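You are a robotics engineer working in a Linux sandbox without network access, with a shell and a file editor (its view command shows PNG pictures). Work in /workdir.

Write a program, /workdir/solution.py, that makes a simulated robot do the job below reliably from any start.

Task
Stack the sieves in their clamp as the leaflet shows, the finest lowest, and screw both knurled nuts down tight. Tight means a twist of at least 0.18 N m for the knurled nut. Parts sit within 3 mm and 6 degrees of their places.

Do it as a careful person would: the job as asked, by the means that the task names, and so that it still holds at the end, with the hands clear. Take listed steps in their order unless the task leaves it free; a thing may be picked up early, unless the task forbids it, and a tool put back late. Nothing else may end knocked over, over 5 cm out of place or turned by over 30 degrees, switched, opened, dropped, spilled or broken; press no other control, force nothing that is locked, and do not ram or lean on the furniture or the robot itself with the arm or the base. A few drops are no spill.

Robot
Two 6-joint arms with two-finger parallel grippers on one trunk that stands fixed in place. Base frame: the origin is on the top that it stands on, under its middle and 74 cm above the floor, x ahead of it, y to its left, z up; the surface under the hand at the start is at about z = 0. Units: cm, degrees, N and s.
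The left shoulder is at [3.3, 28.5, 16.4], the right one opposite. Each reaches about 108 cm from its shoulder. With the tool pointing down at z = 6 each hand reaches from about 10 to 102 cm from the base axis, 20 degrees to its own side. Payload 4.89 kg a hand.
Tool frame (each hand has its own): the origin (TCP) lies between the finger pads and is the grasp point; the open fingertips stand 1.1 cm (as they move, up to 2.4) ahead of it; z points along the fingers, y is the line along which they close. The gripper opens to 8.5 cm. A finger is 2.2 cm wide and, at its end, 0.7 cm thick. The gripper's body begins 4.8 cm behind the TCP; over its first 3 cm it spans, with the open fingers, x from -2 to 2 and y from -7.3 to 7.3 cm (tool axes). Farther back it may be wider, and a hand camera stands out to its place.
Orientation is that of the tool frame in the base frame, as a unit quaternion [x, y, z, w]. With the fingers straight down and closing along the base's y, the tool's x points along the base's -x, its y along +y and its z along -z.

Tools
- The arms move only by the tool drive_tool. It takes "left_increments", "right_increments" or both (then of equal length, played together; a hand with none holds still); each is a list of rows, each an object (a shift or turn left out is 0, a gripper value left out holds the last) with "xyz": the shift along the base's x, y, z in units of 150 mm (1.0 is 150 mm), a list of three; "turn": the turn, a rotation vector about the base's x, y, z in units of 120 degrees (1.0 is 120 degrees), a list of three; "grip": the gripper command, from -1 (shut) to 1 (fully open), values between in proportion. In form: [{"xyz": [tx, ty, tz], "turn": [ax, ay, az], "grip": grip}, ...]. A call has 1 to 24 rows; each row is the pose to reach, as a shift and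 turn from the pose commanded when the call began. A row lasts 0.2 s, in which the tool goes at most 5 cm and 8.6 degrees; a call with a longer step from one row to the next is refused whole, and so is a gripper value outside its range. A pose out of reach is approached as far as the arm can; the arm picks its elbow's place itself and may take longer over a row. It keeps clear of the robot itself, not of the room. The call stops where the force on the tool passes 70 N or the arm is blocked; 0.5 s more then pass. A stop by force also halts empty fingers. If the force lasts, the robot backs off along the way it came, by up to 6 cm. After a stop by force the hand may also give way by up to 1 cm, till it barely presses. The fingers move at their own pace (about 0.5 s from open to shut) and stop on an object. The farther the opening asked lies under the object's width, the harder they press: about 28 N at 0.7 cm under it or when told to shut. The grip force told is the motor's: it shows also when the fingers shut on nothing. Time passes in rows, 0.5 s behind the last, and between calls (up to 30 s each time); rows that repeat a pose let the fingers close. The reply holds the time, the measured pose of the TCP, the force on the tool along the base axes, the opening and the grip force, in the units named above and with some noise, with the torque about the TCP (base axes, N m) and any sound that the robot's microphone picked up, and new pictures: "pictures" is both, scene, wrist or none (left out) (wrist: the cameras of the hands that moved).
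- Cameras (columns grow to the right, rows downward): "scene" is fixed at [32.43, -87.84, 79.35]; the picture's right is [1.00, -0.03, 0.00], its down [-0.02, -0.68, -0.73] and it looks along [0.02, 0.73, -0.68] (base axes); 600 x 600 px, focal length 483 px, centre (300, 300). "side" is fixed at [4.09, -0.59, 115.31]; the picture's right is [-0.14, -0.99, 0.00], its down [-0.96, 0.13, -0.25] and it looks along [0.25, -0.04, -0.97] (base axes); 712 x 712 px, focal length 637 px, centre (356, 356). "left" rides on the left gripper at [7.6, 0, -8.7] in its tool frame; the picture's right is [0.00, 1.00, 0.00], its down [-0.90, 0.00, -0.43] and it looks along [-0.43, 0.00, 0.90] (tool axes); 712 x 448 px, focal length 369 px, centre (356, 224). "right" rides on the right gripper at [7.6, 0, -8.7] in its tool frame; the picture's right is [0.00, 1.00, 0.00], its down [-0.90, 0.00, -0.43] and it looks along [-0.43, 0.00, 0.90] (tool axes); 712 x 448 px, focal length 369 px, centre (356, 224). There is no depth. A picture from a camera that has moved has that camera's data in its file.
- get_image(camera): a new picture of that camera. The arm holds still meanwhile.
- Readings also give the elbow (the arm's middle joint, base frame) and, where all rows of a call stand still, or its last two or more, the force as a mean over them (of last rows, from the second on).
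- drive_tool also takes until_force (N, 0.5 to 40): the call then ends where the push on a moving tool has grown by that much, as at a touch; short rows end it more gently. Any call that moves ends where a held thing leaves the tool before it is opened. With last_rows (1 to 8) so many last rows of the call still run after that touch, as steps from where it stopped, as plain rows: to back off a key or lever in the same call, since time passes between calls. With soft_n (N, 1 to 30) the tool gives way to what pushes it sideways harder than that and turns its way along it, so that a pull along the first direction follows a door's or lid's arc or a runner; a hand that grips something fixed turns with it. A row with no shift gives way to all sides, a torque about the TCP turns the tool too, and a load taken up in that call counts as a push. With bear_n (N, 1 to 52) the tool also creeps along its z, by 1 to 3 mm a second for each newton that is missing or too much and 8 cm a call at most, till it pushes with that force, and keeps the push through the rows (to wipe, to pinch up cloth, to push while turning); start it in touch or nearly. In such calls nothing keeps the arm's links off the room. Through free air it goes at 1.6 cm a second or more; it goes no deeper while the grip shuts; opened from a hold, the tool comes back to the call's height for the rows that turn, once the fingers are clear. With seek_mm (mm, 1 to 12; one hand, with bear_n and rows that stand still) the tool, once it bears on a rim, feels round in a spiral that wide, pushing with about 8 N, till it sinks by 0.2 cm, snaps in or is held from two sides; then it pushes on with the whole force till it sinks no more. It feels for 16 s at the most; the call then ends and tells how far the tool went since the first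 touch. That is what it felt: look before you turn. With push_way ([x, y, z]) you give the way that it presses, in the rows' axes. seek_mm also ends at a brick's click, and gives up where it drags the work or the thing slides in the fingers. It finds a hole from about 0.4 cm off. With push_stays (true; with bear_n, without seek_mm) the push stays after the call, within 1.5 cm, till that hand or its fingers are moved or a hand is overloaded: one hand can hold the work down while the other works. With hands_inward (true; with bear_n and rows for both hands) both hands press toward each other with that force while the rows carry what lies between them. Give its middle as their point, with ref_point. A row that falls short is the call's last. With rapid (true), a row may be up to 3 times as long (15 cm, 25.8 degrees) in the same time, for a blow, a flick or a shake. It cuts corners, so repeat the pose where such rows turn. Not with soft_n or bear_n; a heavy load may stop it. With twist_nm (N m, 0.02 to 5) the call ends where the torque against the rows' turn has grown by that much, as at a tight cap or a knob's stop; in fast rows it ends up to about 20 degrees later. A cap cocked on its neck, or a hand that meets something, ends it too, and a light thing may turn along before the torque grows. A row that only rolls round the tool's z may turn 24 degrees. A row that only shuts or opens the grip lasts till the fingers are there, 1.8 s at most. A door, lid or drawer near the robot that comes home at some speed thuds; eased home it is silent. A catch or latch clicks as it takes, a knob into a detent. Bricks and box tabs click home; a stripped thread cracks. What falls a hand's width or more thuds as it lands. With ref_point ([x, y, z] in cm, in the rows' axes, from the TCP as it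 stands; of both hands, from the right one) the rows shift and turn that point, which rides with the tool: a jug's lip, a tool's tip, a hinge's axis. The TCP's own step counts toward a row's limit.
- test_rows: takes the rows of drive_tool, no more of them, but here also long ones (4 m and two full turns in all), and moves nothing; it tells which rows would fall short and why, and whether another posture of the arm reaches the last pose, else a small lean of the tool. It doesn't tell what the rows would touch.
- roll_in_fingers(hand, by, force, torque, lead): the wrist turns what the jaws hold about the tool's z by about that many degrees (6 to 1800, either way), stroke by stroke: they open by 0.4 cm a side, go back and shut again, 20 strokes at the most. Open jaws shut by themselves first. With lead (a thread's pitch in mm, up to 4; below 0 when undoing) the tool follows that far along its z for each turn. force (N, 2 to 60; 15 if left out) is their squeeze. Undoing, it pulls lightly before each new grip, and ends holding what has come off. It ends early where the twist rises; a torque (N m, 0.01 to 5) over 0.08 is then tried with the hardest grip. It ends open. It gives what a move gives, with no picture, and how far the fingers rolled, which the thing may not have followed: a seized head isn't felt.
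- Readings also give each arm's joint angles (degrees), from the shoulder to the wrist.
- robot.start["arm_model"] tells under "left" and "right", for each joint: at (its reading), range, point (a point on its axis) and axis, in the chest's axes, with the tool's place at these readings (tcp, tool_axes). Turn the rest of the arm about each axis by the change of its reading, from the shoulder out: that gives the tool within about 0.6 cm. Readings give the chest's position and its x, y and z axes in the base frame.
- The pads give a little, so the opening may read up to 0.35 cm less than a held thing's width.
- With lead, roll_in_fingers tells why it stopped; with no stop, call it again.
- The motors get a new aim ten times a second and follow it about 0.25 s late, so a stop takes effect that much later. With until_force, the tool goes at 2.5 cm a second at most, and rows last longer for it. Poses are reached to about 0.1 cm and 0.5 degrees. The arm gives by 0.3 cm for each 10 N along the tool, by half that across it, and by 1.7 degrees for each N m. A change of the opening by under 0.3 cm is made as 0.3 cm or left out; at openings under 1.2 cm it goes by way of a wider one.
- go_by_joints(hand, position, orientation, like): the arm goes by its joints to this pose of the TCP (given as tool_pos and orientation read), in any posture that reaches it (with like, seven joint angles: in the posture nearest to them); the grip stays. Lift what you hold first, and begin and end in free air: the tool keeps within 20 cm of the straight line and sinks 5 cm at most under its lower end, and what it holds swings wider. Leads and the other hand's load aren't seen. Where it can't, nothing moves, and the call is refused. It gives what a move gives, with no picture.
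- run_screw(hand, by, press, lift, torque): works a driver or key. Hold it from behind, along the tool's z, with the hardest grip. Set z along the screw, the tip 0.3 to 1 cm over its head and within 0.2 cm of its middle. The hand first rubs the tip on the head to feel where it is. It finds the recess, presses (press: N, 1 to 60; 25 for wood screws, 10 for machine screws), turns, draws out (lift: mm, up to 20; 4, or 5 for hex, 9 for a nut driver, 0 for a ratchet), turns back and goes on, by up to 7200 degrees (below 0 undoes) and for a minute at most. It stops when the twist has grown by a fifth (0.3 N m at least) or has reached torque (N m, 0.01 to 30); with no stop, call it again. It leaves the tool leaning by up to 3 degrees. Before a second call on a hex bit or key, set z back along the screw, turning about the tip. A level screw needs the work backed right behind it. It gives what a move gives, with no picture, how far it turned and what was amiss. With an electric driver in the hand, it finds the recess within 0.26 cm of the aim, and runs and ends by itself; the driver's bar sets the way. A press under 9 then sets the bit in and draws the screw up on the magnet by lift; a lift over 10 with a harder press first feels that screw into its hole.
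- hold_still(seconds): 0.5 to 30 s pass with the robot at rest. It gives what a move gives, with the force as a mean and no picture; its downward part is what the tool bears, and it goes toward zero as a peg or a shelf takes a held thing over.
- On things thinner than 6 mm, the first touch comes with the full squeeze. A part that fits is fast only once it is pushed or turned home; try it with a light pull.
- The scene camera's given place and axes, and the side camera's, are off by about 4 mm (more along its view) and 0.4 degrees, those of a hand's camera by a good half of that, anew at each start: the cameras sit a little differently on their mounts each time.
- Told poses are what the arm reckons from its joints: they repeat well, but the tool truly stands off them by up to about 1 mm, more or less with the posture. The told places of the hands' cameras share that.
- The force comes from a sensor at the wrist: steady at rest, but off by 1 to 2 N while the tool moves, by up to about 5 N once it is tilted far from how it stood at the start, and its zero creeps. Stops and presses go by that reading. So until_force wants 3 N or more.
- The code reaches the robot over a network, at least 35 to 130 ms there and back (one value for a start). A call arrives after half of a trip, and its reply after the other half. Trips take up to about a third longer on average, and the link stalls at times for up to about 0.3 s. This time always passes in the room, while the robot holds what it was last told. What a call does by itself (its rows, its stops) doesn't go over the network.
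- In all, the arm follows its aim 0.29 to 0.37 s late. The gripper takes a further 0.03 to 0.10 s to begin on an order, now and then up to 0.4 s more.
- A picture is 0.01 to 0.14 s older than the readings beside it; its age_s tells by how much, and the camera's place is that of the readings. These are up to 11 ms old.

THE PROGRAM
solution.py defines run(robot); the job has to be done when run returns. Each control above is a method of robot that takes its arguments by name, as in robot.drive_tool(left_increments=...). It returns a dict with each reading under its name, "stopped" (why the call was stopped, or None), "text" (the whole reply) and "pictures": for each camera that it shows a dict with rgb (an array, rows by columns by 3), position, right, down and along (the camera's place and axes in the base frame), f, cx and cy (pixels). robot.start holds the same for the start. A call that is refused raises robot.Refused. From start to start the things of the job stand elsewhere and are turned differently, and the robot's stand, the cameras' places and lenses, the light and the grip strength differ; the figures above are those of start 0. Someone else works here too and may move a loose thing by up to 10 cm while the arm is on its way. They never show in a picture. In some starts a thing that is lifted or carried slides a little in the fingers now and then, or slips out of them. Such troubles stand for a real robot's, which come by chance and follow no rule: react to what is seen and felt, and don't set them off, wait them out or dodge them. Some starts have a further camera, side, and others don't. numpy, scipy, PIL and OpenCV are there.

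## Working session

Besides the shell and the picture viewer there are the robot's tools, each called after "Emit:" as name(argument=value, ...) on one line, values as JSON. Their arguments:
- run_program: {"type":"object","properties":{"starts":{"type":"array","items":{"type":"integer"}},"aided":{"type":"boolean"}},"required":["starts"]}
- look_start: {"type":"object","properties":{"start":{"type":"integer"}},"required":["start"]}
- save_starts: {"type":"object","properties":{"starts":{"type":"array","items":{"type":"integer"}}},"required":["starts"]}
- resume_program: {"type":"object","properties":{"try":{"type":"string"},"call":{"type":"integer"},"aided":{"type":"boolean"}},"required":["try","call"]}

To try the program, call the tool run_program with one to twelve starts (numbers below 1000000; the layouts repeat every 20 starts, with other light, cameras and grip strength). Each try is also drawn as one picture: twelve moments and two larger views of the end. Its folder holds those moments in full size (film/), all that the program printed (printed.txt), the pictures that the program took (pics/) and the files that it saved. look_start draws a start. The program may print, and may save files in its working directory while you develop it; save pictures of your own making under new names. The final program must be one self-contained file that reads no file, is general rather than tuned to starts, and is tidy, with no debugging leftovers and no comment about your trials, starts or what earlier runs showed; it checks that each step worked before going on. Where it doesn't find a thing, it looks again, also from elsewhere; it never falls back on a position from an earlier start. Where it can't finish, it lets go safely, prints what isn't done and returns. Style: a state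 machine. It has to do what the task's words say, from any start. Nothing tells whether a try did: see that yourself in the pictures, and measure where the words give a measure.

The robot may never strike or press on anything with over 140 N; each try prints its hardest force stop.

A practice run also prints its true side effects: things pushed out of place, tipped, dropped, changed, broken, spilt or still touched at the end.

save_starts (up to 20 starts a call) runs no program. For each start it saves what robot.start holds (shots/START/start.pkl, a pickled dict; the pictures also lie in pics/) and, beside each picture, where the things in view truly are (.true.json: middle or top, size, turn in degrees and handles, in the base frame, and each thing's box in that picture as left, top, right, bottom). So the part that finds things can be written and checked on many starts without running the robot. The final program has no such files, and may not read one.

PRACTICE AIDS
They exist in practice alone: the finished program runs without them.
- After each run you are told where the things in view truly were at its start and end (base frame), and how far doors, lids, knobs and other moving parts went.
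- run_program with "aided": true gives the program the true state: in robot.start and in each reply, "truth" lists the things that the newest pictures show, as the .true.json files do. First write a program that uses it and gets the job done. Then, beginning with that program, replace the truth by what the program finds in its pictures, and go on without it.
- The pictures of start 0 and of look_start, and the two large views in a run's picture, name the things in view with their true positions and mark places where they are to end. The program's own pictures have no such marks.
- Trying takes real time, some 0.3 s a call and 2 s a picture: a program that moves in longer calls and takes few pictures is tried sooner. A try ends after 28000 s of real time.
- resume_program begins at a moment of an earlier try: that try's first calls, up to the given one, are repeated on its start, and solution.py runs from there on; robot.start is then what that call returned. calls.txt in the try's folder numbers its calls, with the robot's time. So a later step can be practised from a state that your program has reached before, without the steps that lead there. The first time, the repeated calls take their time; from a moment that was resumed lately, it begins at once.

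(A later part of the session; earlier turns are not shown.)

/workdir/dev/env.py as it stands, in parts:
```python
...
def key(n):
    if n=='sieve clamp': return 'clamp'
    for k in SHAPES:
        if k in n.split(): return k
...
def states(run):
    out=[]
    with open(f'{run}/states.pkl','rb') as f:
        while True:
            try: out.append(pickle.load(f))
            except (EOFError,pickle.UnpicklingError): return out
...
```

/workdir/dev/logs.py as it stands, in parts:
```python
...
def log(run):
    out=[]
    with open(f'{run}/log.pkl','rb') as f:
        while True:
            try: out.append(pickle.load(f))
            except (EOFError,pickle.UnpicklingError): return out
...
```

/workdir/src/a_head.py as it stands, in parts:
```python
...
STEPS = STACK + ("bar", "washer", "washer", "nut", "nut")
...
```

```bash
cd /workdir; cat dev/t_rim.py dev/t_hold2.py dev/t_stud4.py dev/t_slide.py dev/t_surv.py dev/logs.py dev/mont.py; ls runs; ls runs/011_start* | head -40; df -h /workdir | tail -1
```

```text
__name__='x'; exec(open('dev/t_pan.py').read())
R={}; ims=[]
def ring2(eye): return np.vstack([can(RING, BASE_TOP, RING_TOP, eye, DARK,count=96),arc(BORE, RING_TOP, eye, True, DARK, hollow=True)])
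for run in RUNS:
    S=states(run); L={x[0]:x for x in log(run)}
    for i,s in enumerate(S[:-1]):
        n=s[0]+1
        if s[1]!='lower' or not L[n][3]['pictures'] or L[n][3]['stopped']: continue
        job=restore(run,s[0],'lower'); v=view_at(run,n,job); sc=job.scene; kind=job.move.part.kind; k=STACK.index(kind); h=job.move.arm.load
        below=STACK[k-1] if k else 'clamp'; T=[t for t in L[n][3]['truth'] if key(t['name'])==below]; H=[t for t in L[n][3]['truth'] if key(t['name'])==kind]
        if not T or not H: continue
        ho=v.tcp+v.tool@h.offset; bias=ho-H[0]['centre']; true=at_height(np.array(T[0]['centre'])+bias,0)
        shape=OUTLINES[below] if k else ring2; guess=sc.seat(kind,0,SEATS[below] if k else 0); mask=v.hiding(h.corners(v))
        o,_=best_shift(v,shape,guess,np.eye(3),grid(0.45,0.05),mask=mask); f=refine(v,shape,o,np.eye(3),(0.2,0.2,0,0,0,0),(2,1.5),mask)
        Tm=level_axes(job.move.arm.pose()[3]); g='ring' if k==0 else 'pan' if k==1 else 'sieve'
        whole=S[i+1][2]['clamp']; w=whole['origin']+whole['axes']@[0,0,SEATS[kind]]
        R.setdefault(g,[]).append([*((f.origin-true)@Tm)[:2],*((w-true)@Tm)[:2],*((guess-true)@Tm)[:2],f.in_view,f.found])
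        if len(ims)<8 and k in(0,1,4,8): ims.append(draw(v,[(shape,f)],(240,70,470,270),1.6))
for g,v in R.items():
    v=np.array(v); print(g,len(v),'mean',v.mean(0),'\n    sd',v.std(0),'\n    min',v.min(0),'\n    max',v.max(0))
mont(ims,4,'pics/m.png')
__name__='x'; exec(open('dev/t_pan.py').read())
def pan2(eye):
    return np.vstack([can(CUP.radius, SPIGOT, CUP.height, eye, count=60),
                      arc(2.71, CUP.height, 0.6*eye, True, DARK, count=60), arc(2.46, CUP.height, 0.6*eye, False, DARK, count=60),
                      arc(2.61, CUP.height, 9*eye, False, BRIGHT, count=60)])
def bar2(eye):
    shape = SHAPES["bar"]
    return np.vstack([rectangle((BAR_HALF, shape.radius), shape.height, 60)]
                     + [arc(HOLE, shape.height, centre=(x, 0), count=32) for x in (SPAN, -SPAN)])
O=OUTLINES
def measure(view,outline,origin,axes):
    fits=[refine(view,outline,origin,axes,(0.03,0.03,0.03,0,0.1,0),(2,1.5))]
    fits.append(refine(view,outline,*best_shift(view,outline,origin,axes,np.arange(-1.2,0.8,0.04)[:,None]*UP),(0.03,0.03,0.3,0,0.1,0),(2,1.5)))
    shifts = grid(1.2, 0.1) @ np.array([axes[:, 0], axes[:, 2], axes[:, 1]])
    st=[best_shift(view, outline, origin, axes @ Rotation.from_euler("y", pitch, degrees=True).as_matrix(), shifts) for pitch in (0, -8, 8)]
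    fits.append(max((refine(view, outline, *s, (0.2, 0.05, 0.5, 0, 3, 0),(3,2,1.5)) for s in st), key=lambda f: f.found))
    return fits
for kind in sys.argv[1:]:
  base=None
  for run,n,job,v,r in heldviews([kind]):
    h=job.move.arm.load; T=[t for t in r['truth'] if key(t['name'])==kind]
    if not T: continue
    t=min(T,key=lambda t:norm(t['centre']-v.tcp)); to=np.array(t['centre'])-SHAPES[kind].height/2*UP
    if to[2]<0.2:
        g=refine(v,O[kind],*best_shift(v,O[kind],at_height(v.tcp,0),level_axes(job.move.pick[3]),grid(0.3,0.05)),(0.2,0.2,0,0,0,0),(2,1.5))
        base=((g.origin-v.tcp)@v.tool,v.tool.T@g.axes,(to-v.tcp)@v.tool)
    o,ax=v.tcp+v.tool@base[0],v.tool@base[1]; true=(to-v.tcp)@v.tool-base[2]
    print(run[-2:],n,'true',true[[0,2]],*[f'| {((f.origin-o)@v.tool)[[0,2]]} p{np.degrees(np.arcsin(f.axes[2,0])):.1f} {f.found:.2f}' for f in measure(v,O[kind],o,ax)])
__name__='x'; exec(open('dev/t_stud.py').read())
def model(low,far=ANY,fl=True):
    def o(eye):
        parts=[arc(0.39,STUD_TOP,eye,True,DARK,count=28),arc(0.39,STUD_TOP,eye,False,far,count=20)]
        if fl: parts.append(flanks(0.365,low+0.3,STUD_TOP-0.3,eye,6,BRIGHT))
        return np.vstack(parts)
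    return o
R={}
for run,kind,job,v,felt,nc in cases(RUNS):
    x=job.move.place; guess=at_height(job.scene.seat('bar',x,STUD_TOP),0); low=SEATS[kind]
    mask=v.hiding(job.move.arm.load.corners(v)); T=level_axes(job.move.arm.pose()[3]); out=[]
    R.setdefault((kind,'guess'),[]).append(((guess-at_height(felt,0))@T)[:2])
    for nm,m in (('full',model(low)),('cap',model(low,fl=False))):
        o,_=best_shift(v,m,guess,np.eye(3),grid(0.27,0.03),mask=mask)
        f=refine(v,m,o,np.eye(3),(0.2,0.2,0,0,0,0),(1.5,1,1),mask); e=((f.origin-at_height(felt,0))@T)[:2]
        out.append(f'{e} v{f.in_view:.2f} f{f.found:.2f}'); R.setdefault((kind,nm),[]).append(e)
    print(run[-2:],kind[:3],nc,'guess',((guess-at_height(felt,0))@T)[:2],*out)
for k,v in R.items(): print(k,np.round(np.mean(v,0),3).tolist(),np.round(np.std(v,0),3).tolist())
exec(open('/workdir/dev/env.py').read())
import sys
def held(run):
    """(n, side, kind, true offset in tool frame, truth, state) for each picture taken with a load"""
    S=states(run); 
    for n,name,k,r,t in log(run):
        if not isinstance(r,dict) or not r.get('pictures') or 'truth' not in r or n==0: continue
        s=[x for x in S if x[0]<n][-1]
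        for side in r['pictures']:
            if side not in MIRROR: continue
            ld=s[4][side]['load']
            kind=ld['part']['kind'] if ld else s[3]['part']['kind'] if s[1]=='grasp' and r[side+'_grip_force']>5 else None
            if kind is None or r[side+'_grip_force']<5: continue
            tcp=np.array(r[side+'_tool_pos']); R=Rotation.from_quat(r[side+'_orientation']).as_matrix()
            T=[t for t in r['truth'] if key(t['name'])==kind]
            if not T: continue
            t=min(T,key=lambda t:norm(t['centre']-tcp)); 
            yield n,side,kind,(np.array(t['centre'])-tcp)@R,t,s[1],r
if __name__=='__main__':
  for run in sys.argv[1:]:
    last=None; print(run)
    for n,side,kind,off,t,st,r in held(run):
        if st=='grasp': last=off; ly=t['yaw']; continue
        if norm(off-last)>0.17: print('  ',n,kind,st,off-last,t.get('tilt'),t['size'],r[side+'_grip_force'])
        last=off
exec(open('/workdir/dev/env.py').read())
for run,V in dataset():
    views=[v for n,c,v,T in V[:4]]; T={(t['name'],tuple(t['centre'])):t for x in V[:4] for t in x[3]}.values()
    sc=Scene(); t0=time.time(); sighted=sum((things_in(v,list(SHAPES)+['clamp'],*BENCH) for v in views),[]); sc.leaflet=leaflet_prisms(views); sc.take_stock(sighted)
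    lf=[t for t in T if t['name']=='leaflet'][0]; p=sc.leaflet[0]
    err=[min(norm((q.origin-origin_of(t))[:2]) for t in T if key(t['name'])==q.kind) for q in sc.loose]
    print(run[-7:],sc.missing(),'maxerr %.2f minmerit %.2f'%(max(err),min(q.merit for q in sc.loose)),'leaf',np.array(p[:2])-lf['centre'][:2],round(np.degrees(np.arctan2(p[3],p[2]))-90-lf['yaw'],1),round(time.time()-t0,1))
    class A: pass
    link=A(); link.readings=log(run)[-1][3]; arms={s:Arm(link,s) for s in MIRROR}; arms['left'].other=arms['right']; arms['right'].other=arms['left']
    pl=Planner(sc,list(arms.values())); out=[]; t0=time.time()
    for q in sc.loose:
        if q.kind in SIEVES: q.angle=[t['yaw']-90. for t in T if key(t['name'])==q.kind][0]
    for k in STEPS:
        try: m=pl.next_move()
        except Setback as e: out.append(str(e)); sc.placed.append((k,0)); continue
        out.append(f"{k[:3]}:{m.arm.side[0]}{wrap(m.pick[3]):.0f}"+(f">{wrap(m.heading):.0f}" if m.place is not None else f"/T{m.pick[4]:.0f}"))
        sc.loose.remove(m.part); sc.placed.append((k,m.place if m.place is not None else sc.free_places(k)[0]))
    print('   ',' '.join(out),round(time.time()-t0,1))
import pickle,os,glob,numpy as np
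from PIL import Image
from scipy.spatial.transform import Rotation as Rot
def log(run):
    out=[]
    with open(f'{run}/log.pkl','rb') as f:
        while True:
            try: out.append(pickle.load(f))
            except (EOFError,pickle.UnpicklingError): return out
def shots(run,only=None):
    """(n, side, picture with rgb, reply) for each hand picture"""
    files={c:sorted(glob.glob(f'{run}/pics/*_{c}.png'),key=lambda f:int(os.path.basename(f).split('_')[0])) for c in('left','right')}
    idx={'left':0,'right':0}
    for n,name,k,r,t in log(run):
        if isinstance(r,dict):
            for c,p in r['pictures'].items():
                if c in idx:
                    idx[c]+=1
                    if only is not None and n not in only: continue
                    p=dict(p); p['rgb']=np.array(Image.open(files[c][idx[c]-1]).convert('RGB')); yield n,c,p,r
import sys,pickle,numpy as np,cv2
from PIL import Image
def load(f):
    if f.endswith('.pkl'):
        d=pickle.load(open(f,'rb')); return (d['pic'] if 'pic' in d else d)['rgb']
    return np.array(Image.open(f).convert('RGB'))
def mont(ims,cols,out,labels=None,scale=1):
    H=max(i.shape[0] for i in ims);W=max(i.shape[1] for i in ims)
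    rows=-(-len(ims)//cols); M=np.zeros((rows*H,cols*W,3),np.uint8)
    for k,i in enumerate(ims):
        i=np.ascontiguousarray(i)
        if labels: cv2.putText(i,labels[k],(4,16),0,0.55,(255,0,0),2)
        M[k//cols*H:k//cols*H+i.shape[0],k%cols*W:k%cols*W+i.shape[1]]=i
    if scale!=1: M=cv2.resize(M,None,fx=scale,fy=scale,interpolation=cv2.INTER_AREA if scale<1 else cv2.INTER_CUBIC)
    Image.fromarray(M).save(out)
if __name__=='__main__':
    cols=int(sys.argv[1]); sc=float(sys.argv[2]); fs=sys.argv[3:]
    mont([load(f).copy() for f in fs],cols,'/workdir/pics/m.png',[f.split('/')[-1][:-4] for f in fs],sc)
003_start14
004_start0
005_start0
006_start12
007_start1
007_start2
007_start3
007_start8
008_start24
008_start25
008_start26
008_start27
008_start30
008_start31
008_start35
008_start57
009_start0
009_start2
009_start3
009_start4
010_start0
010_start2
011_start40
011_start41
011_start42
011_start45
011_start46
011_start47
011_start48
011_start49
011_start50
011_start51
011_start52
011_start53
012_start42
013_start0
013_start2
013_start3
013_start5
013_start8
013_start9
runs/011_start40:
calls.txt
film
film.png
log.pkl
pics
printed.txt
solution.py
states.pkl
trace.txt

runs/011_start41:
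calls.txt
film
film.png
log.pkl
pics
printed.txt
solution.py
states.pkl
trace.txt

runs/011_start42:
calls.txt
film
film.png
log.pkl
pics
printed.txt
solution.py
states.pkl
trace.txt

runs/011_start45:
calls.txt
film
film.png
log.pkl
pics
printed.txt
/dev/vda        252G  2.7G   79G   4% /
```

```bash
cd /workdir; cat runs/009_start0/trace.txt | cut -c1-200 | head -220
```

```text
[0 0s] RISE pan 
[2 2s] SURVEY pan 
[7 18s]    take_stock missing [] nut:1.78 nut:1.73 orange:1.56 washer:1.46 lid:1.38 washer:1.36 pan:1.34 red:1.30 yellow:1.19 green:1.13 blue:0.96 teal:0.96 bar:0.90 purple:0.87
[7 18s] APPROACH pan 
[9 26s] GRASP pan left pick [ 17.13   1.99   2.99 320.     0.  ] place 0.0 -48.252351668215226 part [17.13  1.99  0.  ] None
[10 30s]    feel False dz 0.04 F [0.4, 0.1, 0.3]
[13 34s] CARRY pan 
[14 37s]    check_hold False [-0.02 -0.    3.04] tilt 0.2 f0.63 a None w 5.52
[14 37s]    refit_clamp 0.05 [27.64 -8.99 -0.  ] a-93.0 tilt0.1 v0.83 f0.90
[14 37s] LOWER pan 
[15 40s]    check_hold False [-0.02 -0.01  3.04] tilt 0.2 f0.63 a None w 5.52
[15 40s]    refit_clamp 0.11 [27.54 -8.93 -0.  ] a-93.1 tilt0.1 v0.35 f0.67
[16 43s]    stop: stopped in row 14 (left hand): the force on the tool changed by as much as was asked; the 
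[16 43s]    feel True dz 0.51 F [0.7, -0.2, 1.0]
[16 43s] RELEASE pan 
[19 48s]    release (array([-0.  ,  0.03, -0.12]), np.float64(0.6508620005725054), np.float64(0.6625766871165644))
[19 48s] APPROACH purple 
[21 54s] APPROACH purple 
[22 57s] GRASP purple right pick [ 33.68 -36.48   2.99   3.     0.  ] place 0.0 31.888235125749517 part [ 33.68 -36.48   0.  ] 148.0
[23 61s]    feel False dz -0.04 F [0.4, 0.2, 0.2]
[26 65s] CARRY purple 
[27 68s]    check_hold False [0.02 0.01 3.07] tilt 0.5 f0.94 a 146.0 w 5.48
[27 68s]    refit_clamp 0.09 [27.49 -8.98 -0.  ] a-93.2 tilt0.1 v0.82 f0.85
[27 68s] LOWER purple 
[28 71s]    check_hold False [0.06 0.01 3.07] tilt 0.5 f0.94 a 146.0 w 5.48
[28 71s]    refit_clamp 0.05 [27.49 -8.97 -0.  ] a-92.6 tilt0.0 v0.44 f0.57
[29 74s]    stop: stopped in row 14 (right hand): the force on the tool changed by as much as was asked; the
[29 74s]    feel True dz 0.50 F [-0.1, -0.1, 1.6]
[29 74s] RELEASE purple 
[32 79s]    release (array([-0.03,  0.07,  0.08]), np.float64(0.7932852449790584), np.float64(0.9532710280373832))
[32 79s] APPROACH blue 
[34 86s] GRASP blue left pick [ 24.27  28.65   3.14   5.   -15.  ] place None None part [23.99 28.63  0.  ] None
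[35 90s]    feel False dz -0.02 F [0.1, 0.0, 0.6]
[38 94s] SET_ASIDE blue 
[39 96s]    check_hold False [-0.5  0.   3.1] tilt -14.7 f0.93 a None w 5.6
[41 101s]    stop: stopped in row 15 (left hand): the force on the tool changed by as much as was asked; the 
[41 101s]    feel True dz 0.41 F [0.6, -0.1, 1.0]
[43 104s] APPROACH blue 
[44 106s] GRASP blue left pick [ 38.03  26.02   2.99 -34.     0.  ] place 0.0 -42.57380726266619 part [38.03 26.02  0.  ] 186.0
[45 110s]    feel False dz 0.02 F [0.2, -0.3, -0.1]
[48 114s] CARRY blue 
[49 118s]    check_hold False [-0.04 -0.    3.05] tilt 0.4 f0.92 a 219.0 w 5.56
[49 118s]    refit_clamp 0.10 [27.59 -9.    0.  ] a-93.0 tilt0.1 v0.80 f0.82
[49 118s] LOWER blue 
[50 120s]    check_hold True [ 0.13 -0.    2.91] tilt 1.6 f0.84 a 219.0 w 5.56
[50 120s]    refit_clamp 0.11 [27.5  -8.93 -0.  ] a-93.2 tilt0.1 v0.47 f0.72
[51 123s]    stop: stopped in row 11 (left hand): the force on the tool changed by as much as was asked; the 
[51 123s]    feel True dz 1.12 F [0.3, -0.2, -0.4]
[52 141s]    seek time_s: 140.6
left_tool_pos: [27.23, -8.93, 8.89]
left_orientation: [0.337, 0.941, -0.002, 0.015]
left_wrist_force: [9.6, 0.9, 7.2]
left_mean force: [0.63, 1.28, 7.6]
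left_moment: [0.17, -0.36, 0.07]

[53 142s]    stop: stopped in row 3 (left hand): the force on the tool changed by as much as was asked; the c
[53 142s]    feel True dz 0.56 F [1.5, -0.7, 0.9]
[53 142s] RELEASE blue 
[56 146s]    release (array([ 0.06,  0.04, -0.05]), np.float64(0.3464754387591909), np.float64(0.8504672897196262))
[56 146s] APPROACH teal 
[58 154s] GRASP teal right pick [ 18.88 -45.83   3.11  15.   -35.  ] place None None part [ 18.27 -45.99   0.  ] None
[59 156s]    feel False dz 4.87 F [-0.6, -2.0, 0.2]
[60 157s] SETBACK the right hand fell short of its pose
[60 157s] RECOVER teal 
[62 160s] APPROACH teal 
[63 163s] GRASP teal right pick [ 18.86 -45.84   3.11  15.   -35.  ] place None None part [ 18.26 -46.     0.  ] None
[64 165s]    feel False dz 5.10 F [-1.1, -2.0, 0.0]
[65 166s] SETBACK the right hand fell short of its pose
[65 166s] RECOVER teal 
[67 169s] APPROACH teal 
[68 171s] GRASP teal right pick [ 18.85 -45.85   3.11  15.   -35.  ] place None None part [ 18.25 -46.01   0.  ] None
[69 173s]    feel False dz 5.11 F [-1.2, -1.9, 0.5]
[70 174s] SETBACK the right hand fell short of its pose
[70 174s] RECOVER teal 
[72 177s] APPROACH teal 
[73 180s] GRASP teal right pick [ 18.86 -45.85   3.11  15.   -35.  ] place None None part [ 18.26 -46.01   0.  ] None
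[74 182s]    feel False dz 5.16 F [-1.3, -1.4, -0.1]
[75 183s] SETBACK the right hand fell short of its pose
[75 183s] RECOVER teal 
[77 186s] APPROACH teal 
[78 189s] GRASP teal right pick [ 18.87 -45.83   3.11  15.   -35.  ] place None None part [ 18.27 -46.     0.  ] None
[79 191s]    feel False dz 5.07 F [-1.2, -2.3, 0.1]
[80 192s] SETBACK the right hand fell short of its pose
[80 192s] RECOVER teal 
[82 195s] APPROACH teal 
[83 198s] GRASP teal right pick [ 18.86 -45.81   3.11  15.   -35.  ] place None None part [ 18.26 -45.98   0.  ] None
[84 200s]    feel False dz 4.95 F [-1.1, -1.9, 0.4]
[85 201s] SETBACK the right hand fell short of its pose
[85 201s] RECOVER teal 
[87 204s] APPROACH teal 
[88 207s] GRASP teal right pick [ 18.87 -45.83   3.11  15.   -35.  ] place None None part [ 18.27 -45.99   0.  ] None
[89 209s]    feel False dz 5.03 F [-1.2, -2.0, 0.0]
[90 210s] SETBACK the right hand fell short of its pose
[90 210s] RECOVER teal 
[92 213s] APPROACH teal 
[93 216s] GRASP teal right pick [ 18.88 -45.82   3.11  15.   -35.  ] place None None part [ 18.28 -45.98   0.  ] None
[94 217s]    feel False dz 5.10 F [-1.8, -2.5, 0.1]
[95 218s] SETBACK the right hand fell short of its pose
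[95 218s] RECOVER teal 
[97 221s] APPROACH teal 
[98 224s] GRASP teal right pick [ 18.87 -45.83   3.11  15.   -35.  ] place None None part [ 18.27 -45.99   0.  ] None
[99 226s]    feel False dz 5.02 F [-1.4, -2.1, 0.9]
[100 227s] SETBACK the right hand fell short of its pose
```

View /workdir/start0/pics/000_side.png

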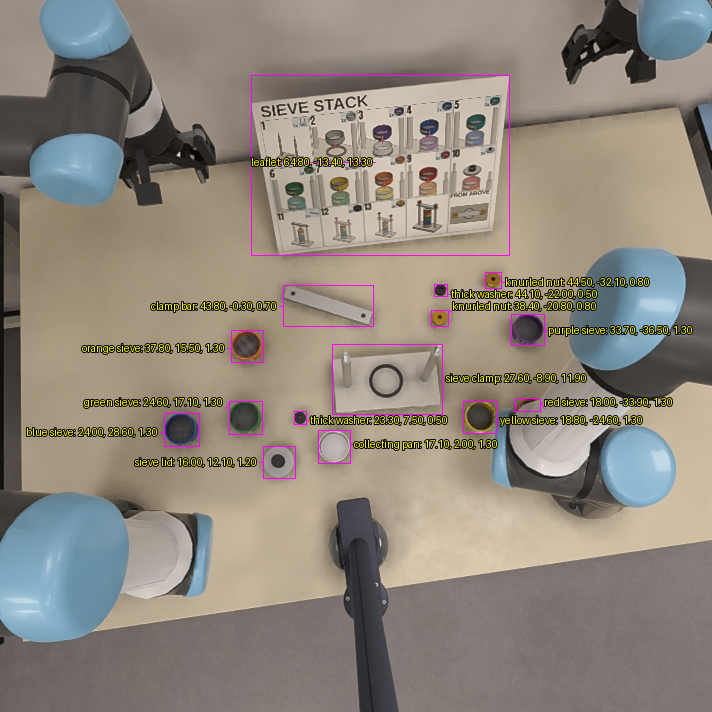

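```bash
cd /workdir; cut -c1-190 runs/011_start41/trace.txt | grep -v "stop:" | tail -120; cat dev/t_pan.py | head -20; cat dev/t_stud.py
```

```text
[0 0s] RISE pan 
[2 2s] SURVEY pan 
[12 19s]    take_stock missing [] washer:2.44 yellow:2.11 washer:1.86 red:1.74 bar:1.61 teal:1.58 nut:1.58 orange:1.56 purple:1.55 green:1.34 pan:1.31 blue:1.28 lid:1.11 nut:1.00
[12 19s] APPROACH pan 
[16 26s] GRASP pan left pick [20.82 15.88  2.99  0.    0.  ] place 0.0 -51.66545649348495 part [20.82 15.88  0.  ] None
[17 30s]    feel False dz 0.06 F [-0.3, -0.4, 0.7]
[20 34s] CARRY pan 
[22 38s]    check_hold False [ 0.05 -0.02  2.96] tilt 0.1 f0.89 a None w 5.51
[22 38s]    refit_clamp 0.13 [26.54  0.55 -0.  ] a-106.5 tilt0.2 v0.87 f0.87
[22 38s] LOWER pan 
[23 40s]    check_hold False [ 0.05 -0.01  2.96] tilt 0.1 f0.89 a None w 5.51
[23 40s]    refit_clamp 0.08 [26.61  0.62 -0.  ] a-106.4 tilt0.1 v0.33 f0.69
[24 43s]    feel True dz 0.90 F [-0.3, -0.4, -0.4]
[25 61s]    seek ['the left tool went since the first touch: [-0.07, 0.0, -0.01]']
[26 62s]    feel True dz 0.51 F [4.3, 3.4, 1.6]
[26 62s] RELEASE pan 
[29 67s]    release (array([-0.05,  0.08,  0.06]), np.float64(0.6958717414815315), np.float64(0.7839506172839507))
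[29 67s] APPROACH purple 
[33 74s] GRASP purple right pick [ 37.14 -26.25   2.99  32.     0.  ] place 0.0 28.635798375600643 part [ 37.14 -26.25   0.  ] 167.0
[34 77s]    feel False dz 0.03 F [0.1, -0.2, 0.0]
[37 81s] CARRY purple 
[39 85s]    check_hold False [-0.02  0.02  3.03] tilt -0.3 f1.00 a 136.0 w 5.61
[39 85s]    refit_clamp 0.11 [26.79  0.66  0.  ] a-106.8 tilt0.2 v0.77 f0.86
[39 85s] LOWER purple 
[40 88s]    check_hold False [-0.03  0.02  3.03] tilt -0.3 f1.00 a 136.0 w 5.61
[40 88s]    refit_clamp 0.09 [26.65  0.63 -0.  ] a-106.8 tilt0.0 v0.43 f0.66
[41 91s]    feel True dz 0.51 F [0.4, -0.4, 0.5]
[41 91s] RELEASE purple 
[44 95s]    release (array([-0.02, -0.04,  0.  ]), np.float64(0.6054753078123252), np.float64(0.9626168224299065))
[44 95s] APPROACH blue 
[48 102s] APPROACH blue 
[50 104s] GRASP blue left pick [ 38.93  36.99   2.99 -52.     0.  ] place 0.0 -51.81534985157491 part [38.93 36.99  0.  ] 163.0
[51 108s]    feel False dz -0.07 F [0.0, -0.3, 0.2]
[54 112s] SETBACK the left arm was stopped: stopped in row 3 (left hand): the held thing left the tool; the commanded pose is now the measured one
[54 112s] RECOVER blue 
[57 117s] SURVEY blue 
exec(open('dev/env.py').read())
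RUNS=[r for r in sorted(glob.glob('runs/009_*')+glob.glob('runs/011_*')) if os.path.exists(r+'/states.pkl')]
def heldviews(kinds,runs=RUNS):
    for run in runs:
        S=states(run); L={x[0]:x for x in log(run)}
        for i,s in enumerate(S):
            if s[1] in('lower','thread') and STEPS[len(s[2]['placed'])] in kinds:
                job=restore(run,s[0],s[1]); g=[x for x in S[:i] if x[1]=='carry'][-1][0]-1
                for n in [g,s[0]]+[s[0]+1]*(s[1]=='lower'):
                    if n in L and isinstance(L[n][3],dict) and L[n][3]['pictures']: yield run,n,job,view_at(run,n,job),L[n][3]
if __name__=='__main__':
  out=[]
  for kind,top in (('pan',2.6),('lid',1.07)):
    acc=[]; prof=[]
    for run,n,job,v,r in heldviews([kind]):
        h=job.move.arm.load; o=v.tcp+v.tool@h.offset; ax=v.tool@h.axes
        if abs(h.offset[2]-(2.99 if kind=='pan' else 3.66))>0.05: continue
        A,B=np.meshgrid(np.arange(-4.6,3.3,0.0125),np.arange(-3.3,3.3,0.0125),indexing='ij')
        px=v.project(o+np.dstack([A,B,0*A+top])@ax.T); im=sample(v.balanced.mean(-1),px); g=np.hypot(*np.gradient(cv2.GaussianBlur(im,(0,0),1.0)))
        acc.append(np.dstack([im,g/(g+0.004)]))
exec(open('dev/env.py').read())
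def cases(runs):
    for run in runs:
        S=states(run); L={x[0]:x for x in log(run)}
        for i,s in enumerate(S):
            if s[1]=='thread' and STEPS[len(s[2]['placed'])] in('washer','nut'):
                job=restore(run,s[0],'thread'); v=view_at(run,s[0],job); kind=job.move.part.kind
                end=S[i+1][0] if i+1<len(S) else None; r=L[end][3]; a=job.move.arm
                felt=np.array(r[a.side+'_tool_pos'])+Rotation.from_quat(r[a.side+'_orientation']).as_matrix()@a.load.offset
                yield run,kind,job,v,felt,end-s[0]
RUNS=['runs/009_start3','runs/009_start4']+[f'runs/011_start{s}' for s in (40,42,45,48,49,52)]
def model(low,R=0.375,r=0.3,ch=0.08,disc=True):
    def o(eye):
        parts=[arc(R,STUD_TOP-ch,eye,False,BRIGHT,count=24),flanks(R,low+0.25,STUD_TOP-0.2,eye,8,BRIGHT)]
        if disc: parts.append(arc(r,STUD_TOP,eye,True,DARK,count=20))
        return np.vstack(parts)
    return o
if __name__=='__main__':
    ims=[]
    for run,kind,job,v,felt,nc in cases(RUNS):
        x=job.move.place; guess=at_height(job.scene.seat('bar',x,STUD_TOP),0); low=SEATS[kind]
        mask=v.hiding(job.move.arm.load.corners(v)); T=level_axes(job.move.arm.pose()[3]); out=[]
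        for m in (model(low),model(low,disc=False)):
            o,_=best_shift(v,m,guess,np.eye(3),grid(0.3,0.03),mask=mask)
            f=refine(v,m,o,np.eye(3),(0.2,0.2,0,0,0,0),(1.5,1,1),mask)
            out.append(f'{((f.origin-at_height(felt,0))@T)[:2]} v{f.in_view:.2f} f{f.found:.2f}')
            if len(out)==1:
                c=v.project(f.origin+23.2*UP); ims.append(draw(v,[(m,f)],(c[0]-20,c[1]-25,c[0]+20,c[1]+25),4)[:196,:156])
        print(run[-2:],kind[:3],job.move.arm.side[0],x,nc,'guess',((guess-at_height(felt,0))@T)[:2],*out)
    mont(ims,8,'pics/m.png')
```

```bash
cd /workdir; cat dev/t_events.py; timeout 500 python dev/t_events.py runs/009_* runs/011_* 2>&1 | cut -c1-170 | head -90
```

```text
exec(open('dev/env.py').read())
for run in sys.argv[1:]:
    try: L=log(run); S=states(run)
    except Exception as e: continue
    last={}; ev=[]
    def state(n): 
        s=[x for x in S if x[0]<n]; return (s[-1][1], STEPS[min(len(s[-1][2]['placed']),13)]) if s else None
    for n,name,k,r,t in L:
        if not isinstance(r,dict): continue
        if r.get('stopped') and 'left the tool' in r['stopped']:
            side='left' if 'left hand' in r['stopped'] else 'right'
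            print(run[-10:],'SLIP call',n,state(n),r[side+'_tool_pos'])
        for th in r.get('truth') or []:
            nm=th['name']
            if key(nm) in('washer','nut',None): continue
            c=np.array(th['centre'])
            if nm in last and norm(c[:2]-last[nm][1][:2])>0.7 and abs(c[2]-last[nm][1][2])<0.2 and c[2]<12.5 and (c[2]<2 or 'clamp' in nm):
                print(run[-10:],'moved',nm,'between calls',last[nm][0],n,state(n),last[nm][1],c,round(float(norm(c-last[nm][1])),1),'yaw',last[nm][2],th.get('yaw'))
            last[nm]=(n,c,th.get('yaw'))
009_start2 moved green sieve between calls 56 57 ('approach', 'green') [19.4 15.8  1.3] [11.  16.6  1.3] 8.4 yaw -72.0 -84.0
009_start3 SLIP call 106 ('grasp', 'red') [29.9, -41.39, 8.13]
11_start40 moved collecting pan between calls 15 16 ('approach', 'pan') [17.1  2.   1.3] [9.4 6.2 1.3] 8.8 yaw -95.0 -98.0
11_start41 SLIP call 54 ('grasp', 'blue') [38.91, 36.99, 8.02]
11_start41 moved blue sieve between calls 53 54 ('grasp', 'blue') [39.  37.   1.3] [38.  36.2  1.4] 1.3 yaw -108.0 -109.0
11_start42 moved blue sieve between calls 50 51 ('grasp', 'blue') [42.4 17.6  1.3] [41.  26.8  1.3] 9.3 yaw -99.0 -94.0
11_start50 moved green sieve between calls 86 87 ('approach', 'green') [15.8  5.3  1.3] [14.3 14.6  1.3] 9.4 yaw -81.0 -71.0
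11_start51 SLIP call 111 ('lower', 'green') [25.84, 1.06, 15.26]
11_start53 moved teal sieve between calls 145 146 ('grasp', 'teal') [ 31.5 -48.4   1.3] [ 26.1 -47.    1.3] 5.6 yaw -74.0 -79.0
11_start53 SLIP call 288 ('recover', 'bar') [24.02, -10.7, 30.45]
```

```bash
cd /workdir; timeout 500 python dev/t_slide.py runs/009_* runs/011_* 2>&1 | cut -c1-150 | head -90; cut -c1-190 runs/011_start53/trace.txt | tail -42
```

```text
runs/009_start0
runs/009_start2
runs/009_start3
   52 teal carry [-0.11  0.04  0.22] 0 [5.6, 5.6, 2.6] 26.0
   85 yellow carry [-0.04  0.03  0.67] 0 [5.6, 5.6, 2.6] 21.3
runs/009_start4
   49 blue carry [0.08 0.03 0.4 ] 0 [5.6, 5.6, 2.6] 32.6
   50 blue lower [-0.04 -0.1   0.42] 0 [5.6, 5.6, 2.6] 32.2
   62 teal carry [0.02 0.08 0.55] 0 [5.6, 5.6, 2.6] 27.1
   63 teal lower [-0.01 -0.07  0.29] 1 [5.6, 5.6, 2.6] 27.3
   186 washer carry [ 0.05  0.03 -0.6 ] 0 [2.2, 2.1, 1.0] 31.9
runs/011_start40
runs/011_start41
runs/011_start42
runs/011_start45
runs/011_start46
runs/011_start47
runs/011_start48
   20 pan carry [-0.12  0.01  0.41] 1 [5.6, 5.6, 2.6] 20.8
   28 pan set_aside [-0.08 -0.   -0.16] 1 [5.6, 5.6, 2.6] 20.9
   115 green carry [ 0.04 -0.05  0.44] 1 [5.6, 5.6, 2.6] 19.7
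   130 yellow set_aside [-0.2   0.02  0.27] 3 [5.6, 5.6, 2.6] 20.9
runs/011_start49
runs/011_start50
runs/011_start51
   57 blue lower [-0.    0.06  0.58] 0 [5.6, 5.6, 2.6] 18.1
   110 green carry [0.02 0.01 0.3 ] 1 [5.6, 5.6, 2.6] 19.1
runs/011_start52
runs/011_start53
[515 1066s] SURVEY bar 
[525 1082s]    take_stock missing ['bar'] washer:2.23 washer:1.91 nut:1.57 nut:0.91
[527 1085s]    take_stock missing ['bar'] washer:2.73 washer:2.41 nut:1.92 nut:1.16
[529 1088s]    take_stock missing ['bar'] washer:2.73 washer:2.72 nut:2.18 nut:1.16
[531 1092s]    take_stock missing ['bar'] washer:3.21 washer:3.19 nut:2.49 nut:1.77
[533 1096s]    take_stock missing ['bar'] washer:3.46 washer:3.19 nut:2.77 nut:1.77
[535 1100s]    take_stock missing ['bar'] washer:3.46 washer:3.19 nut:2.77 nut:1.77
[537 1103s]    take_stock missing [] washer:3.92 washer:3.67 nut:3.14 nut:1.77 bar:0.20
[537 1103s] APPROACH bar 
[541 1111s] SEARCH bar 
[543 1115s] SURVEY bar 
[553 1132s]    take_stock missing ['bar'] washer:2.25 washer:1.95 nut:1.55 nut:0.84
[555 1135s]    take_stock missing ['bar'] washer:2.76 washer:2.44 nut:1.88 nut:1.06
[557 1139s]    take_stock missing ['bar'] washer:2.79 washer:2.76 nut:2.13 nut:1.06
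[559 1142s]    take_stock missing ['bar'] washer:3.28 washer:3.19 nut:2.43 nut:1.69
[561 1146s]    take_stock missing ['bar'] washer:3.57 washer:3.19 nut:2.74 nut:1.69
[563 1150s]    take_stock missing ['bar'] washer:3.57 washer:3.19 nut:2.74 nut:1.69
[565 1154s]    take_stock missing ['bar'] washer:4.07 washer:3.67 nut:3.12 nut:1.69
[565 1154s] APPROACH bar 
[565 1154s] SETBACK no bar is in view
[565 1154s] RECOVER bar 
[567 1157s] SURVEY bar 
[577 1172s]    take_stock missing ['bar'] washer:2.34 washer:1.92 nut:1.58 nut:0.94
[579 1175s]    take_stock missing ['bar'] washer:2.84 washer:2.42 nut:1.91 nut:1.16
[581 1179s]    take_stock missing ['bar'] washer:2.84 washer:2.74 nut:2.15 nut:1.16
[583 1183s]    take_stock missing ['bar'] washer:3.25 washer:3.23 nut:2.46 nut:1.77
[585 1187s]    take_stock missing ['bar'] washer:3.52 washer:3.25 nut:2.75 nut:1.77
[587 1191s]    take_stock missing ['bar'] washer:3.52 washer:3.25 nut:2.75 nut:1.77
[589 1194s]    take_stock missing ['bar'] washer:3.96 washer:3.71 nut:3.12 nut:1.77
[589 1194s] APPROACH bar 
[589 1194s] SETBACK no bar is in view
[589 1194s] RECOVER bar 
[591 1198s] SURVEY bar 
[601 1213s]    take_stock missing ['bar'] washer:2.29 washer:1.91 nut:1.56 nut:0.88
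[603 1216s]    take_stock missing ['bar'] washer:2.80 washer:2.39 nut:1.91 nut:1.12
[605 1220s]    take_stock missing ['bar'] washer:2.80 washer:2.74 nut:2.15 nut:1.12
[607 1224s]    take_stock missing ['bar'] washer:3.26 washer:3.23 nut:2.44 nut:1.70
[609 1228s]    take_stock missing ['bar'] washer:3.54 washer:3.26 nut:2.73 nut:1.70
[611 1232s]    take_stock missing ['bar'] washer:3.54 washer:3.26 nut:2.73 nut:1.70
[613 1236s]    take_stock missing ['bar'] washer:4.02 washer:3.71 nut:3.12 nut:1.70
[613 1236s] APPROACH bar 
[613 1236s] SETBACK no bar is in view
```

```bash
cd /workdir; cat > dev/t_bar.py <<'EOF'
exec(open('dev/env.py').read())
for run in sorted(glob.glob('runs/009_*')+glob.glob('runs/011_*')):
    if not os.path.exists(run+'/states.pkl'): continue
    S=states(run); L={x[0]:x for x in log(run)}
    for i,s in enumerate(S[:-1]):
        if s[1]=='thread' and STEPS[len(s[2]['placed'])]=='bar':
            side=s[3]['arm']['side']; off=s[4][side]['load']['offset']
            print(run[-10:],side,S[i+1][1])
            for n in range(s[0],S[i+1][0]+2):
                r=L[n][3]
                if not isinstance(r,dict) or 'time_s' not in r: continue
                R=Rotation.from_quat(r[side+'_orientation']).as_matrix(); p=np.array(r[side+'_tool_pos'])+R@off
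                T=[t for t in r.get('truth') or [] if key(t['name'])=='bar']
                print('  ',n,[k for k in L[n][2] if k in('until_force','seek_mm')],'z %.2f'%p[2],'F',np.array(r[side+'_wrist_force'])@R,'M',np.array(r[side+'_moment'])@R,(r['stopped'] or '')[:18],(T[0]['centre'],T[0].get('tilt')) if T and r['pictures'] else '')
EOF
python dev/t_bar.py | cut -c1-170
```

```text
009_start2 right release
   167 [] z 26.53 F [0.28 0.1  1.2 ] M [ 0.01 -0.02  0.01]  ([20.9, -7.9, 27.3], 1)
   168 [] z 24.49 F [ 0.21 -0.75  0.7 ] M [-0.09 -0.01  0.  ]  
   169 ['until_force'] z 23.77 F [ 0.12 -0.94  1.3 ] M [-0.13 -0.    0.01] stopped in row 7 ( 
   170 ['seek_mm'] z 20.34 F [-0.87  0.5  -0.5 ] M [0.06 0.15 0.03] stopped in row 2 ( 
   171 ['until_force'] z 20.36 F [-1.    0.46  1.5 ] M [0.05 0.04 0.01] stopped in row 3 ( 
   172 [] z 20.34 F [-0.22 -0.01  0.  ] M [-0.01  0.04  0.02]  
009_start3 right release
   156 [] z 26.51 F [-0.19 -0.11  1.6 ] M [-0.03 -0.01  0.03]  ([23.4, -12.0, 27.3], 0)
   157 [] z 24.52 F [0.14 0.02 1.5 ] M [-0.03 -0.05 -0.02]  
   158 ['until_force'] z 22.32 F [-0.3   0.09  1.4 ] M [-0.03 -0.   -0.01]  
   159 ['until_force'] z 20.38 F [ 0.72  0.32 -2.21] M [-0.02  0.19 -0.03] stopped in row 12  
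   160 [] z 20.38 F [0.1 0.3 0.1] M [ 0.01 -0.05  0.01]  
009_start4 left release
   174 [] z 26.60 F [0.54 0.57 1.2 ] M [ 0.11 -0.08 -0.  ]  ([28.4, 0.4, 27.3], 0)
   175 [] z 24.49 F [-0.11 -0.29  1.  ] M [-0.04  0.01 -0.03]  
   176 ['until_force'] z 22.24 F [0.53 0.27 1.6 ] M [ 0.04 -0.07 -0.03]  
   177 ['until_force'] z 20.45 F [0.73 0.35 0.8 ] M [ 0.05 -0.09 -0.  ] stopped in row 12  
   178 [] z 20.46 F [ 0.83  0.45 -0.7 ] M [ 0.06 -0.11 -0.  ]  
11_start40 right release
   227 [] z 26.54 F [-0.08  0.5   2.  ] M [ 0.06 -0.03  0.  ]  ([23.4, -8.6, 27.2], 0)
   228 [] z 24.56 F [0.34 0.78 1.7 ] M [ 0.1  -0.06 -0.02]  
   229 ['until_force'] z 22.24 F [0.42 0.38 1.4 ] M [ 0.05 -0.07 -0.02]  
   230 ['until_force'] z 20.39 F [ 0.34  0.78 -0.4 ] M [ 0.11 -0.09 -0.01] stopped in row 12  
   231 [] z 20.39 F [0.53 0.57 0.11] M [ 0.08 -0.09 -0.01]  
11_start42 right release
   203 [] z 26.60 F [-0.17  0.47  1.2 ] M [ 0.06 -0.    0.01]  ([20.5, -6.6, 27.3], 0)
   204 [] z 24.52 F [-0.33 -0.15  0.8 ] M [-0.03  0.05 -0.02]  
   205 ['until_force'] z 22.24 F [0.26 0.43 1.3 ] M [ 0.05 -0.03 -0.02]  
   206 ['until_force'] z 20.44 F [0.18 0.48 0.  ] M [ 0.03 -0.1  -0.02] stopped in row 12  
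   207 [] z 20.43 F [ 0.31 -0.07 -1.1 ] M [-0.02 -0.06 -0.02]  
11_start45 left release
   209 [] z 26.55 F [0.14 0.39 1.9 ] M [ 0.06 -0.01  0.05]  ([32.3, -1.7, 27.2], 0)
   210 [] z 24.50 F [-0.66 -0.55  1.29] M [-0.09  0.11  0.02]  
   211 ['until_force'] z 22.26 F [-0.3  -0.08  1.2 ] M [-0.01  0.01  0.03]  
   212 ['until_force'] z 22.11 F [-0.37  0.43  1.4 ] M [-0.04  0.07 -0.01] stopped in row 3 ( 
   213 ['seek_mm'] z 20.38 F [ 0.56 -0.43  1.41] M [0.04 0.15 0.05] stopped in row 2 ( 
   214 ['until_force'] z 20.39 F [-0.03 -0.19  1.7 ] M [0.04 0.01 0.02] stopped in row 3 ( 
   215 [] z 20.40 F [0.22 0.28 0.1 ] M [ 0.04 -0.05  0.02]  
11_start48 right release
   211 [] z 26.56 F [-0.45 -0.46  1.7 ] M [-0.06  0.06 -0.02]  ([27.1, -20.2, 27.3], 0)
   212 [] z 24.55 F [-0.14 -0.18  1.8 ] M [-0.02  0.02 -0.01]  
   213 ['until_force'] z 23.81 F [-0.57 -0.54  0.1 ] M [-0.02  0.12 -0.04] stopped in row 7 ( 
   214 ['seek_mm'] z 20.38 F [-0.65  0.08 -1.42] M [ 0.03  0.27 -0.01] stopped in row 2 ( 
   215 ['until_force'] z 20.38 F [-0.04 -0.4  -0.1 ] M [ 0.   -0.05  0.02] stopped in row 3 ( 
   216 [] z 20.37 F [-0.51 -0.15 -0.31] M [-0.02  0.07 -0.01]  
11_start49 left release
   195 [] z 26.59 F [0.54 0.47 1.6 ] M [ 0.05 -0.07  0.02]  ([31.5, -11.0, 27.3], 0)
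   196 [] z 24.51 F [0.12 0.37 1.9 ] M [ 0.05 -0.   -0.01]  
   197 ['until_force'] z 22.23 F [-0.27  0.19  1.4 ] M [ 0.02  0.05 -0.02]  
   198 ['until_force'] z 20.39 F [-0.51  0.05 -0.4 ] M [ 0.03  0.15 -0.03] stopped in row 12  
   199 [] z 20.39 F [-0.44 -0.08  0.2 ] M [0.   0.07 0.  ]  
11_start52 left release
   209 [] z 26.59 F [ 0.19 -0.09  2.3 ] M [ 0.   -0.03 -0.01]  ([30.0, 0.2, 27.3], 0)
   210 [] z 24.45 F [-0.2 -0.2  1.1] M [-0.05  0.02 -0.03]  
   211 ['until_force'] z 23.70 F [-0.4  -1.41  2.19] M [-0.05 -0.   -0.09] stopped in row 8 ( 
   212 ['seek_mm'] z 20.35 F [-0.2 -0.3  0.1] M [ 0.01 -0.01 -0.01] stopped in row 2 ( 
   213 ['until_force'] z 20.35 F [ 0.52 -0.48 -1.8 ] M [ 0.03  0.27 -0.04] stopped in row 3 ( 
   214 [] z 20.34 F [-0.11  0.1   0.6 ] M [ 0.02  0.   -0.01]  
11_start53 right recover
   283 [] z 26.58 F [-1.09  0.56  2.29] M [0.05 0.12 0.02]  ([20.0, -10.2, 27.2], 1)
   284 [] z 24.46 F [-0.23  1.01  2.2 ] M [0.13 0.04 0.01]  
   285 ['until_force'] z 23.62 F [0.01 1.41 2.29] M [ 0.2  -0.    0.02] stopped in row 8 ( 
   286 ['seek_mm'] z 22.96 F [ 0.67  4.67 -0.02] M [0.11 0.03 0.16] stopped in row 2 ( 
   287 ['until_force'] z 22.96 F [-0.37  2.03  0.21] M [0.13 0.02 0.02] stopped in row 3 ( 
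   288 [] z 27.77 F [1.07 1.04 0.37] M [ 0.14 -0.16  0.01] stopped in row 3 ( 
```

```bash
cd /workdir; cat runs/009_start3/printed.txt | cut -c1-600 | tail; cat > dev/t_scr.py <<'EOF'
exec(open('dev/env.py').read())
for run in sys.argv[1:]:
    L=log(run)
    for n,name,k,r,t in L:
        if name=='roll_in_fingers':
            s=k['hand']; p=[x for x in L[:n] if isinstance(x[3],dict) and 'time_s' in x[3]][-1][3]
            print(run[-8:],n,s,'dt',round(r['time_s']-p['time_s']),np.array(r[s+'_tool_pos'])-p[s+'_tool_pos'],r[s+'_grip_width'],r[s+'_moment'],r['stopped'],{a:b for a,b in r.items() if 'roll' in a or 'stroke' in a},'roll joint',p[s+'_joint angles'][-1],r[s+'_joint angles'][-1])
            last=r
print(last['text'])
EOF
python dev/t_scr.py runs/009_start{2,3,4} | cut -c1-260
```

```text
setback: the right arm was stopped: stopped in row 3 (right hand): the held thing left the tool; the commanded pose is now the measured one
EXIT guard
real 1554 s, sim 708 s, 209 calls
9_start3 195 right dt 64 [ 0.   -0.02 -0.38] 4.36 [-0.02, -0.01, -0.01] None {'fingers rolled': 1050.0, 'strokes': 7} roll joint -0.4 148.6
9_start3 196 right dt 62 [ 0.01  0.03 -0.28] 4.36 [0.07, -0.01, -0.02] None {'fingers rolled': 900.0, 'strokes': 6} roll joint 148.6 148.6
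9_start3 197 right dt 34 [-0.03 -0.06 -0.08] 4.25 [0.1, 0.05, -0.01] the twist at the wrist rose to the torque asked for {'fingers rolled': 200.0, 'strokes': 4} roll joint 148.6 13.1
9_start3 209 right dt 64 [ 0.05  0.08 -0.32] 4.25 [0.02, 0.01, -0.02] None {'fingers rolled': 1050.0, 'strokes': 7} roll joint -0.2 150.4
9_start4 214 right dt 64 [ 0.03  0.   -0.47] 4.37 [-0.1, -0.11, -0.01] None {'fingers rolled': 1050.0, 'strokes': 7} roll joint 1.6 151.4
9_start4 215 right dt 62 [-0.03 -0.05 -0.41] 4.37 [-0.14, -0.09, -0.03] None {'fingers rolled': 900.0, 'strokes': 6} roll joint 151.4 150.5
9_start4 216 right dt 35 [-0.03  0.02 -0.13] 4.31 [-0.11, -0.08, -0.01] the twist at the wrist rose to the torque asked for {'fingers rolled': 224.0, 'strokes': 4} roll joint 150.5 -22.0
9_start4 228 right dt 65 [-0.03 -0.03 -0.44] 4.2 [-0.07, -0.02, -0.02] None {'fingers rolled': 1050.0, 'strokes': 7} roll joint 2.1 151.6
time_s: 738.1
left_tool_pos: [45.94, 54.96, 36.96]
left_orientation: [0.001, 1.0, 0.0, -0.002]
left_wrist_force: [-0.5, -0.3, 0.0]
left_mean force: [-0.31, -0.22, 0.1]
left_moment: [0.03, -0.09, -0.01]
left_grip_width: 8.51
left_grip_force: 0.0
left_joint angles: [-36.5, -12.5, 0.0, 97.7, 85.1, 90.1, -36.6]
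left_elbow: [-1.0, 35.99, 57.89]
right_tool_pos: [24.93, 7.56, 25.74]
right_orientation: [0.75, 0.661, 0.003, -0.002]
right_wrist_force: [0.1, 0.5, 0.2]
right_mean force: [0.1, 0.56, 0.1]
right_moment: [-0.07, -0.02, -0.02]
right_grip_width: 4.2
right_grip_force: 0.1
right_joint angles: [54.4, 4.0, 0.0, 99.1, 103.4, 89.8, 151.6]
right_elbow: [7.22, -39.19, 58.78]
chest position: [0.0, 0.01, 16.4]
chest axes: [[1.0, 0.0, 0.0], [0.0, 1.0, 0.0], [0.0, 0.0, 1.0]]
fingers rolled: 1050.0
strokes: 7
```

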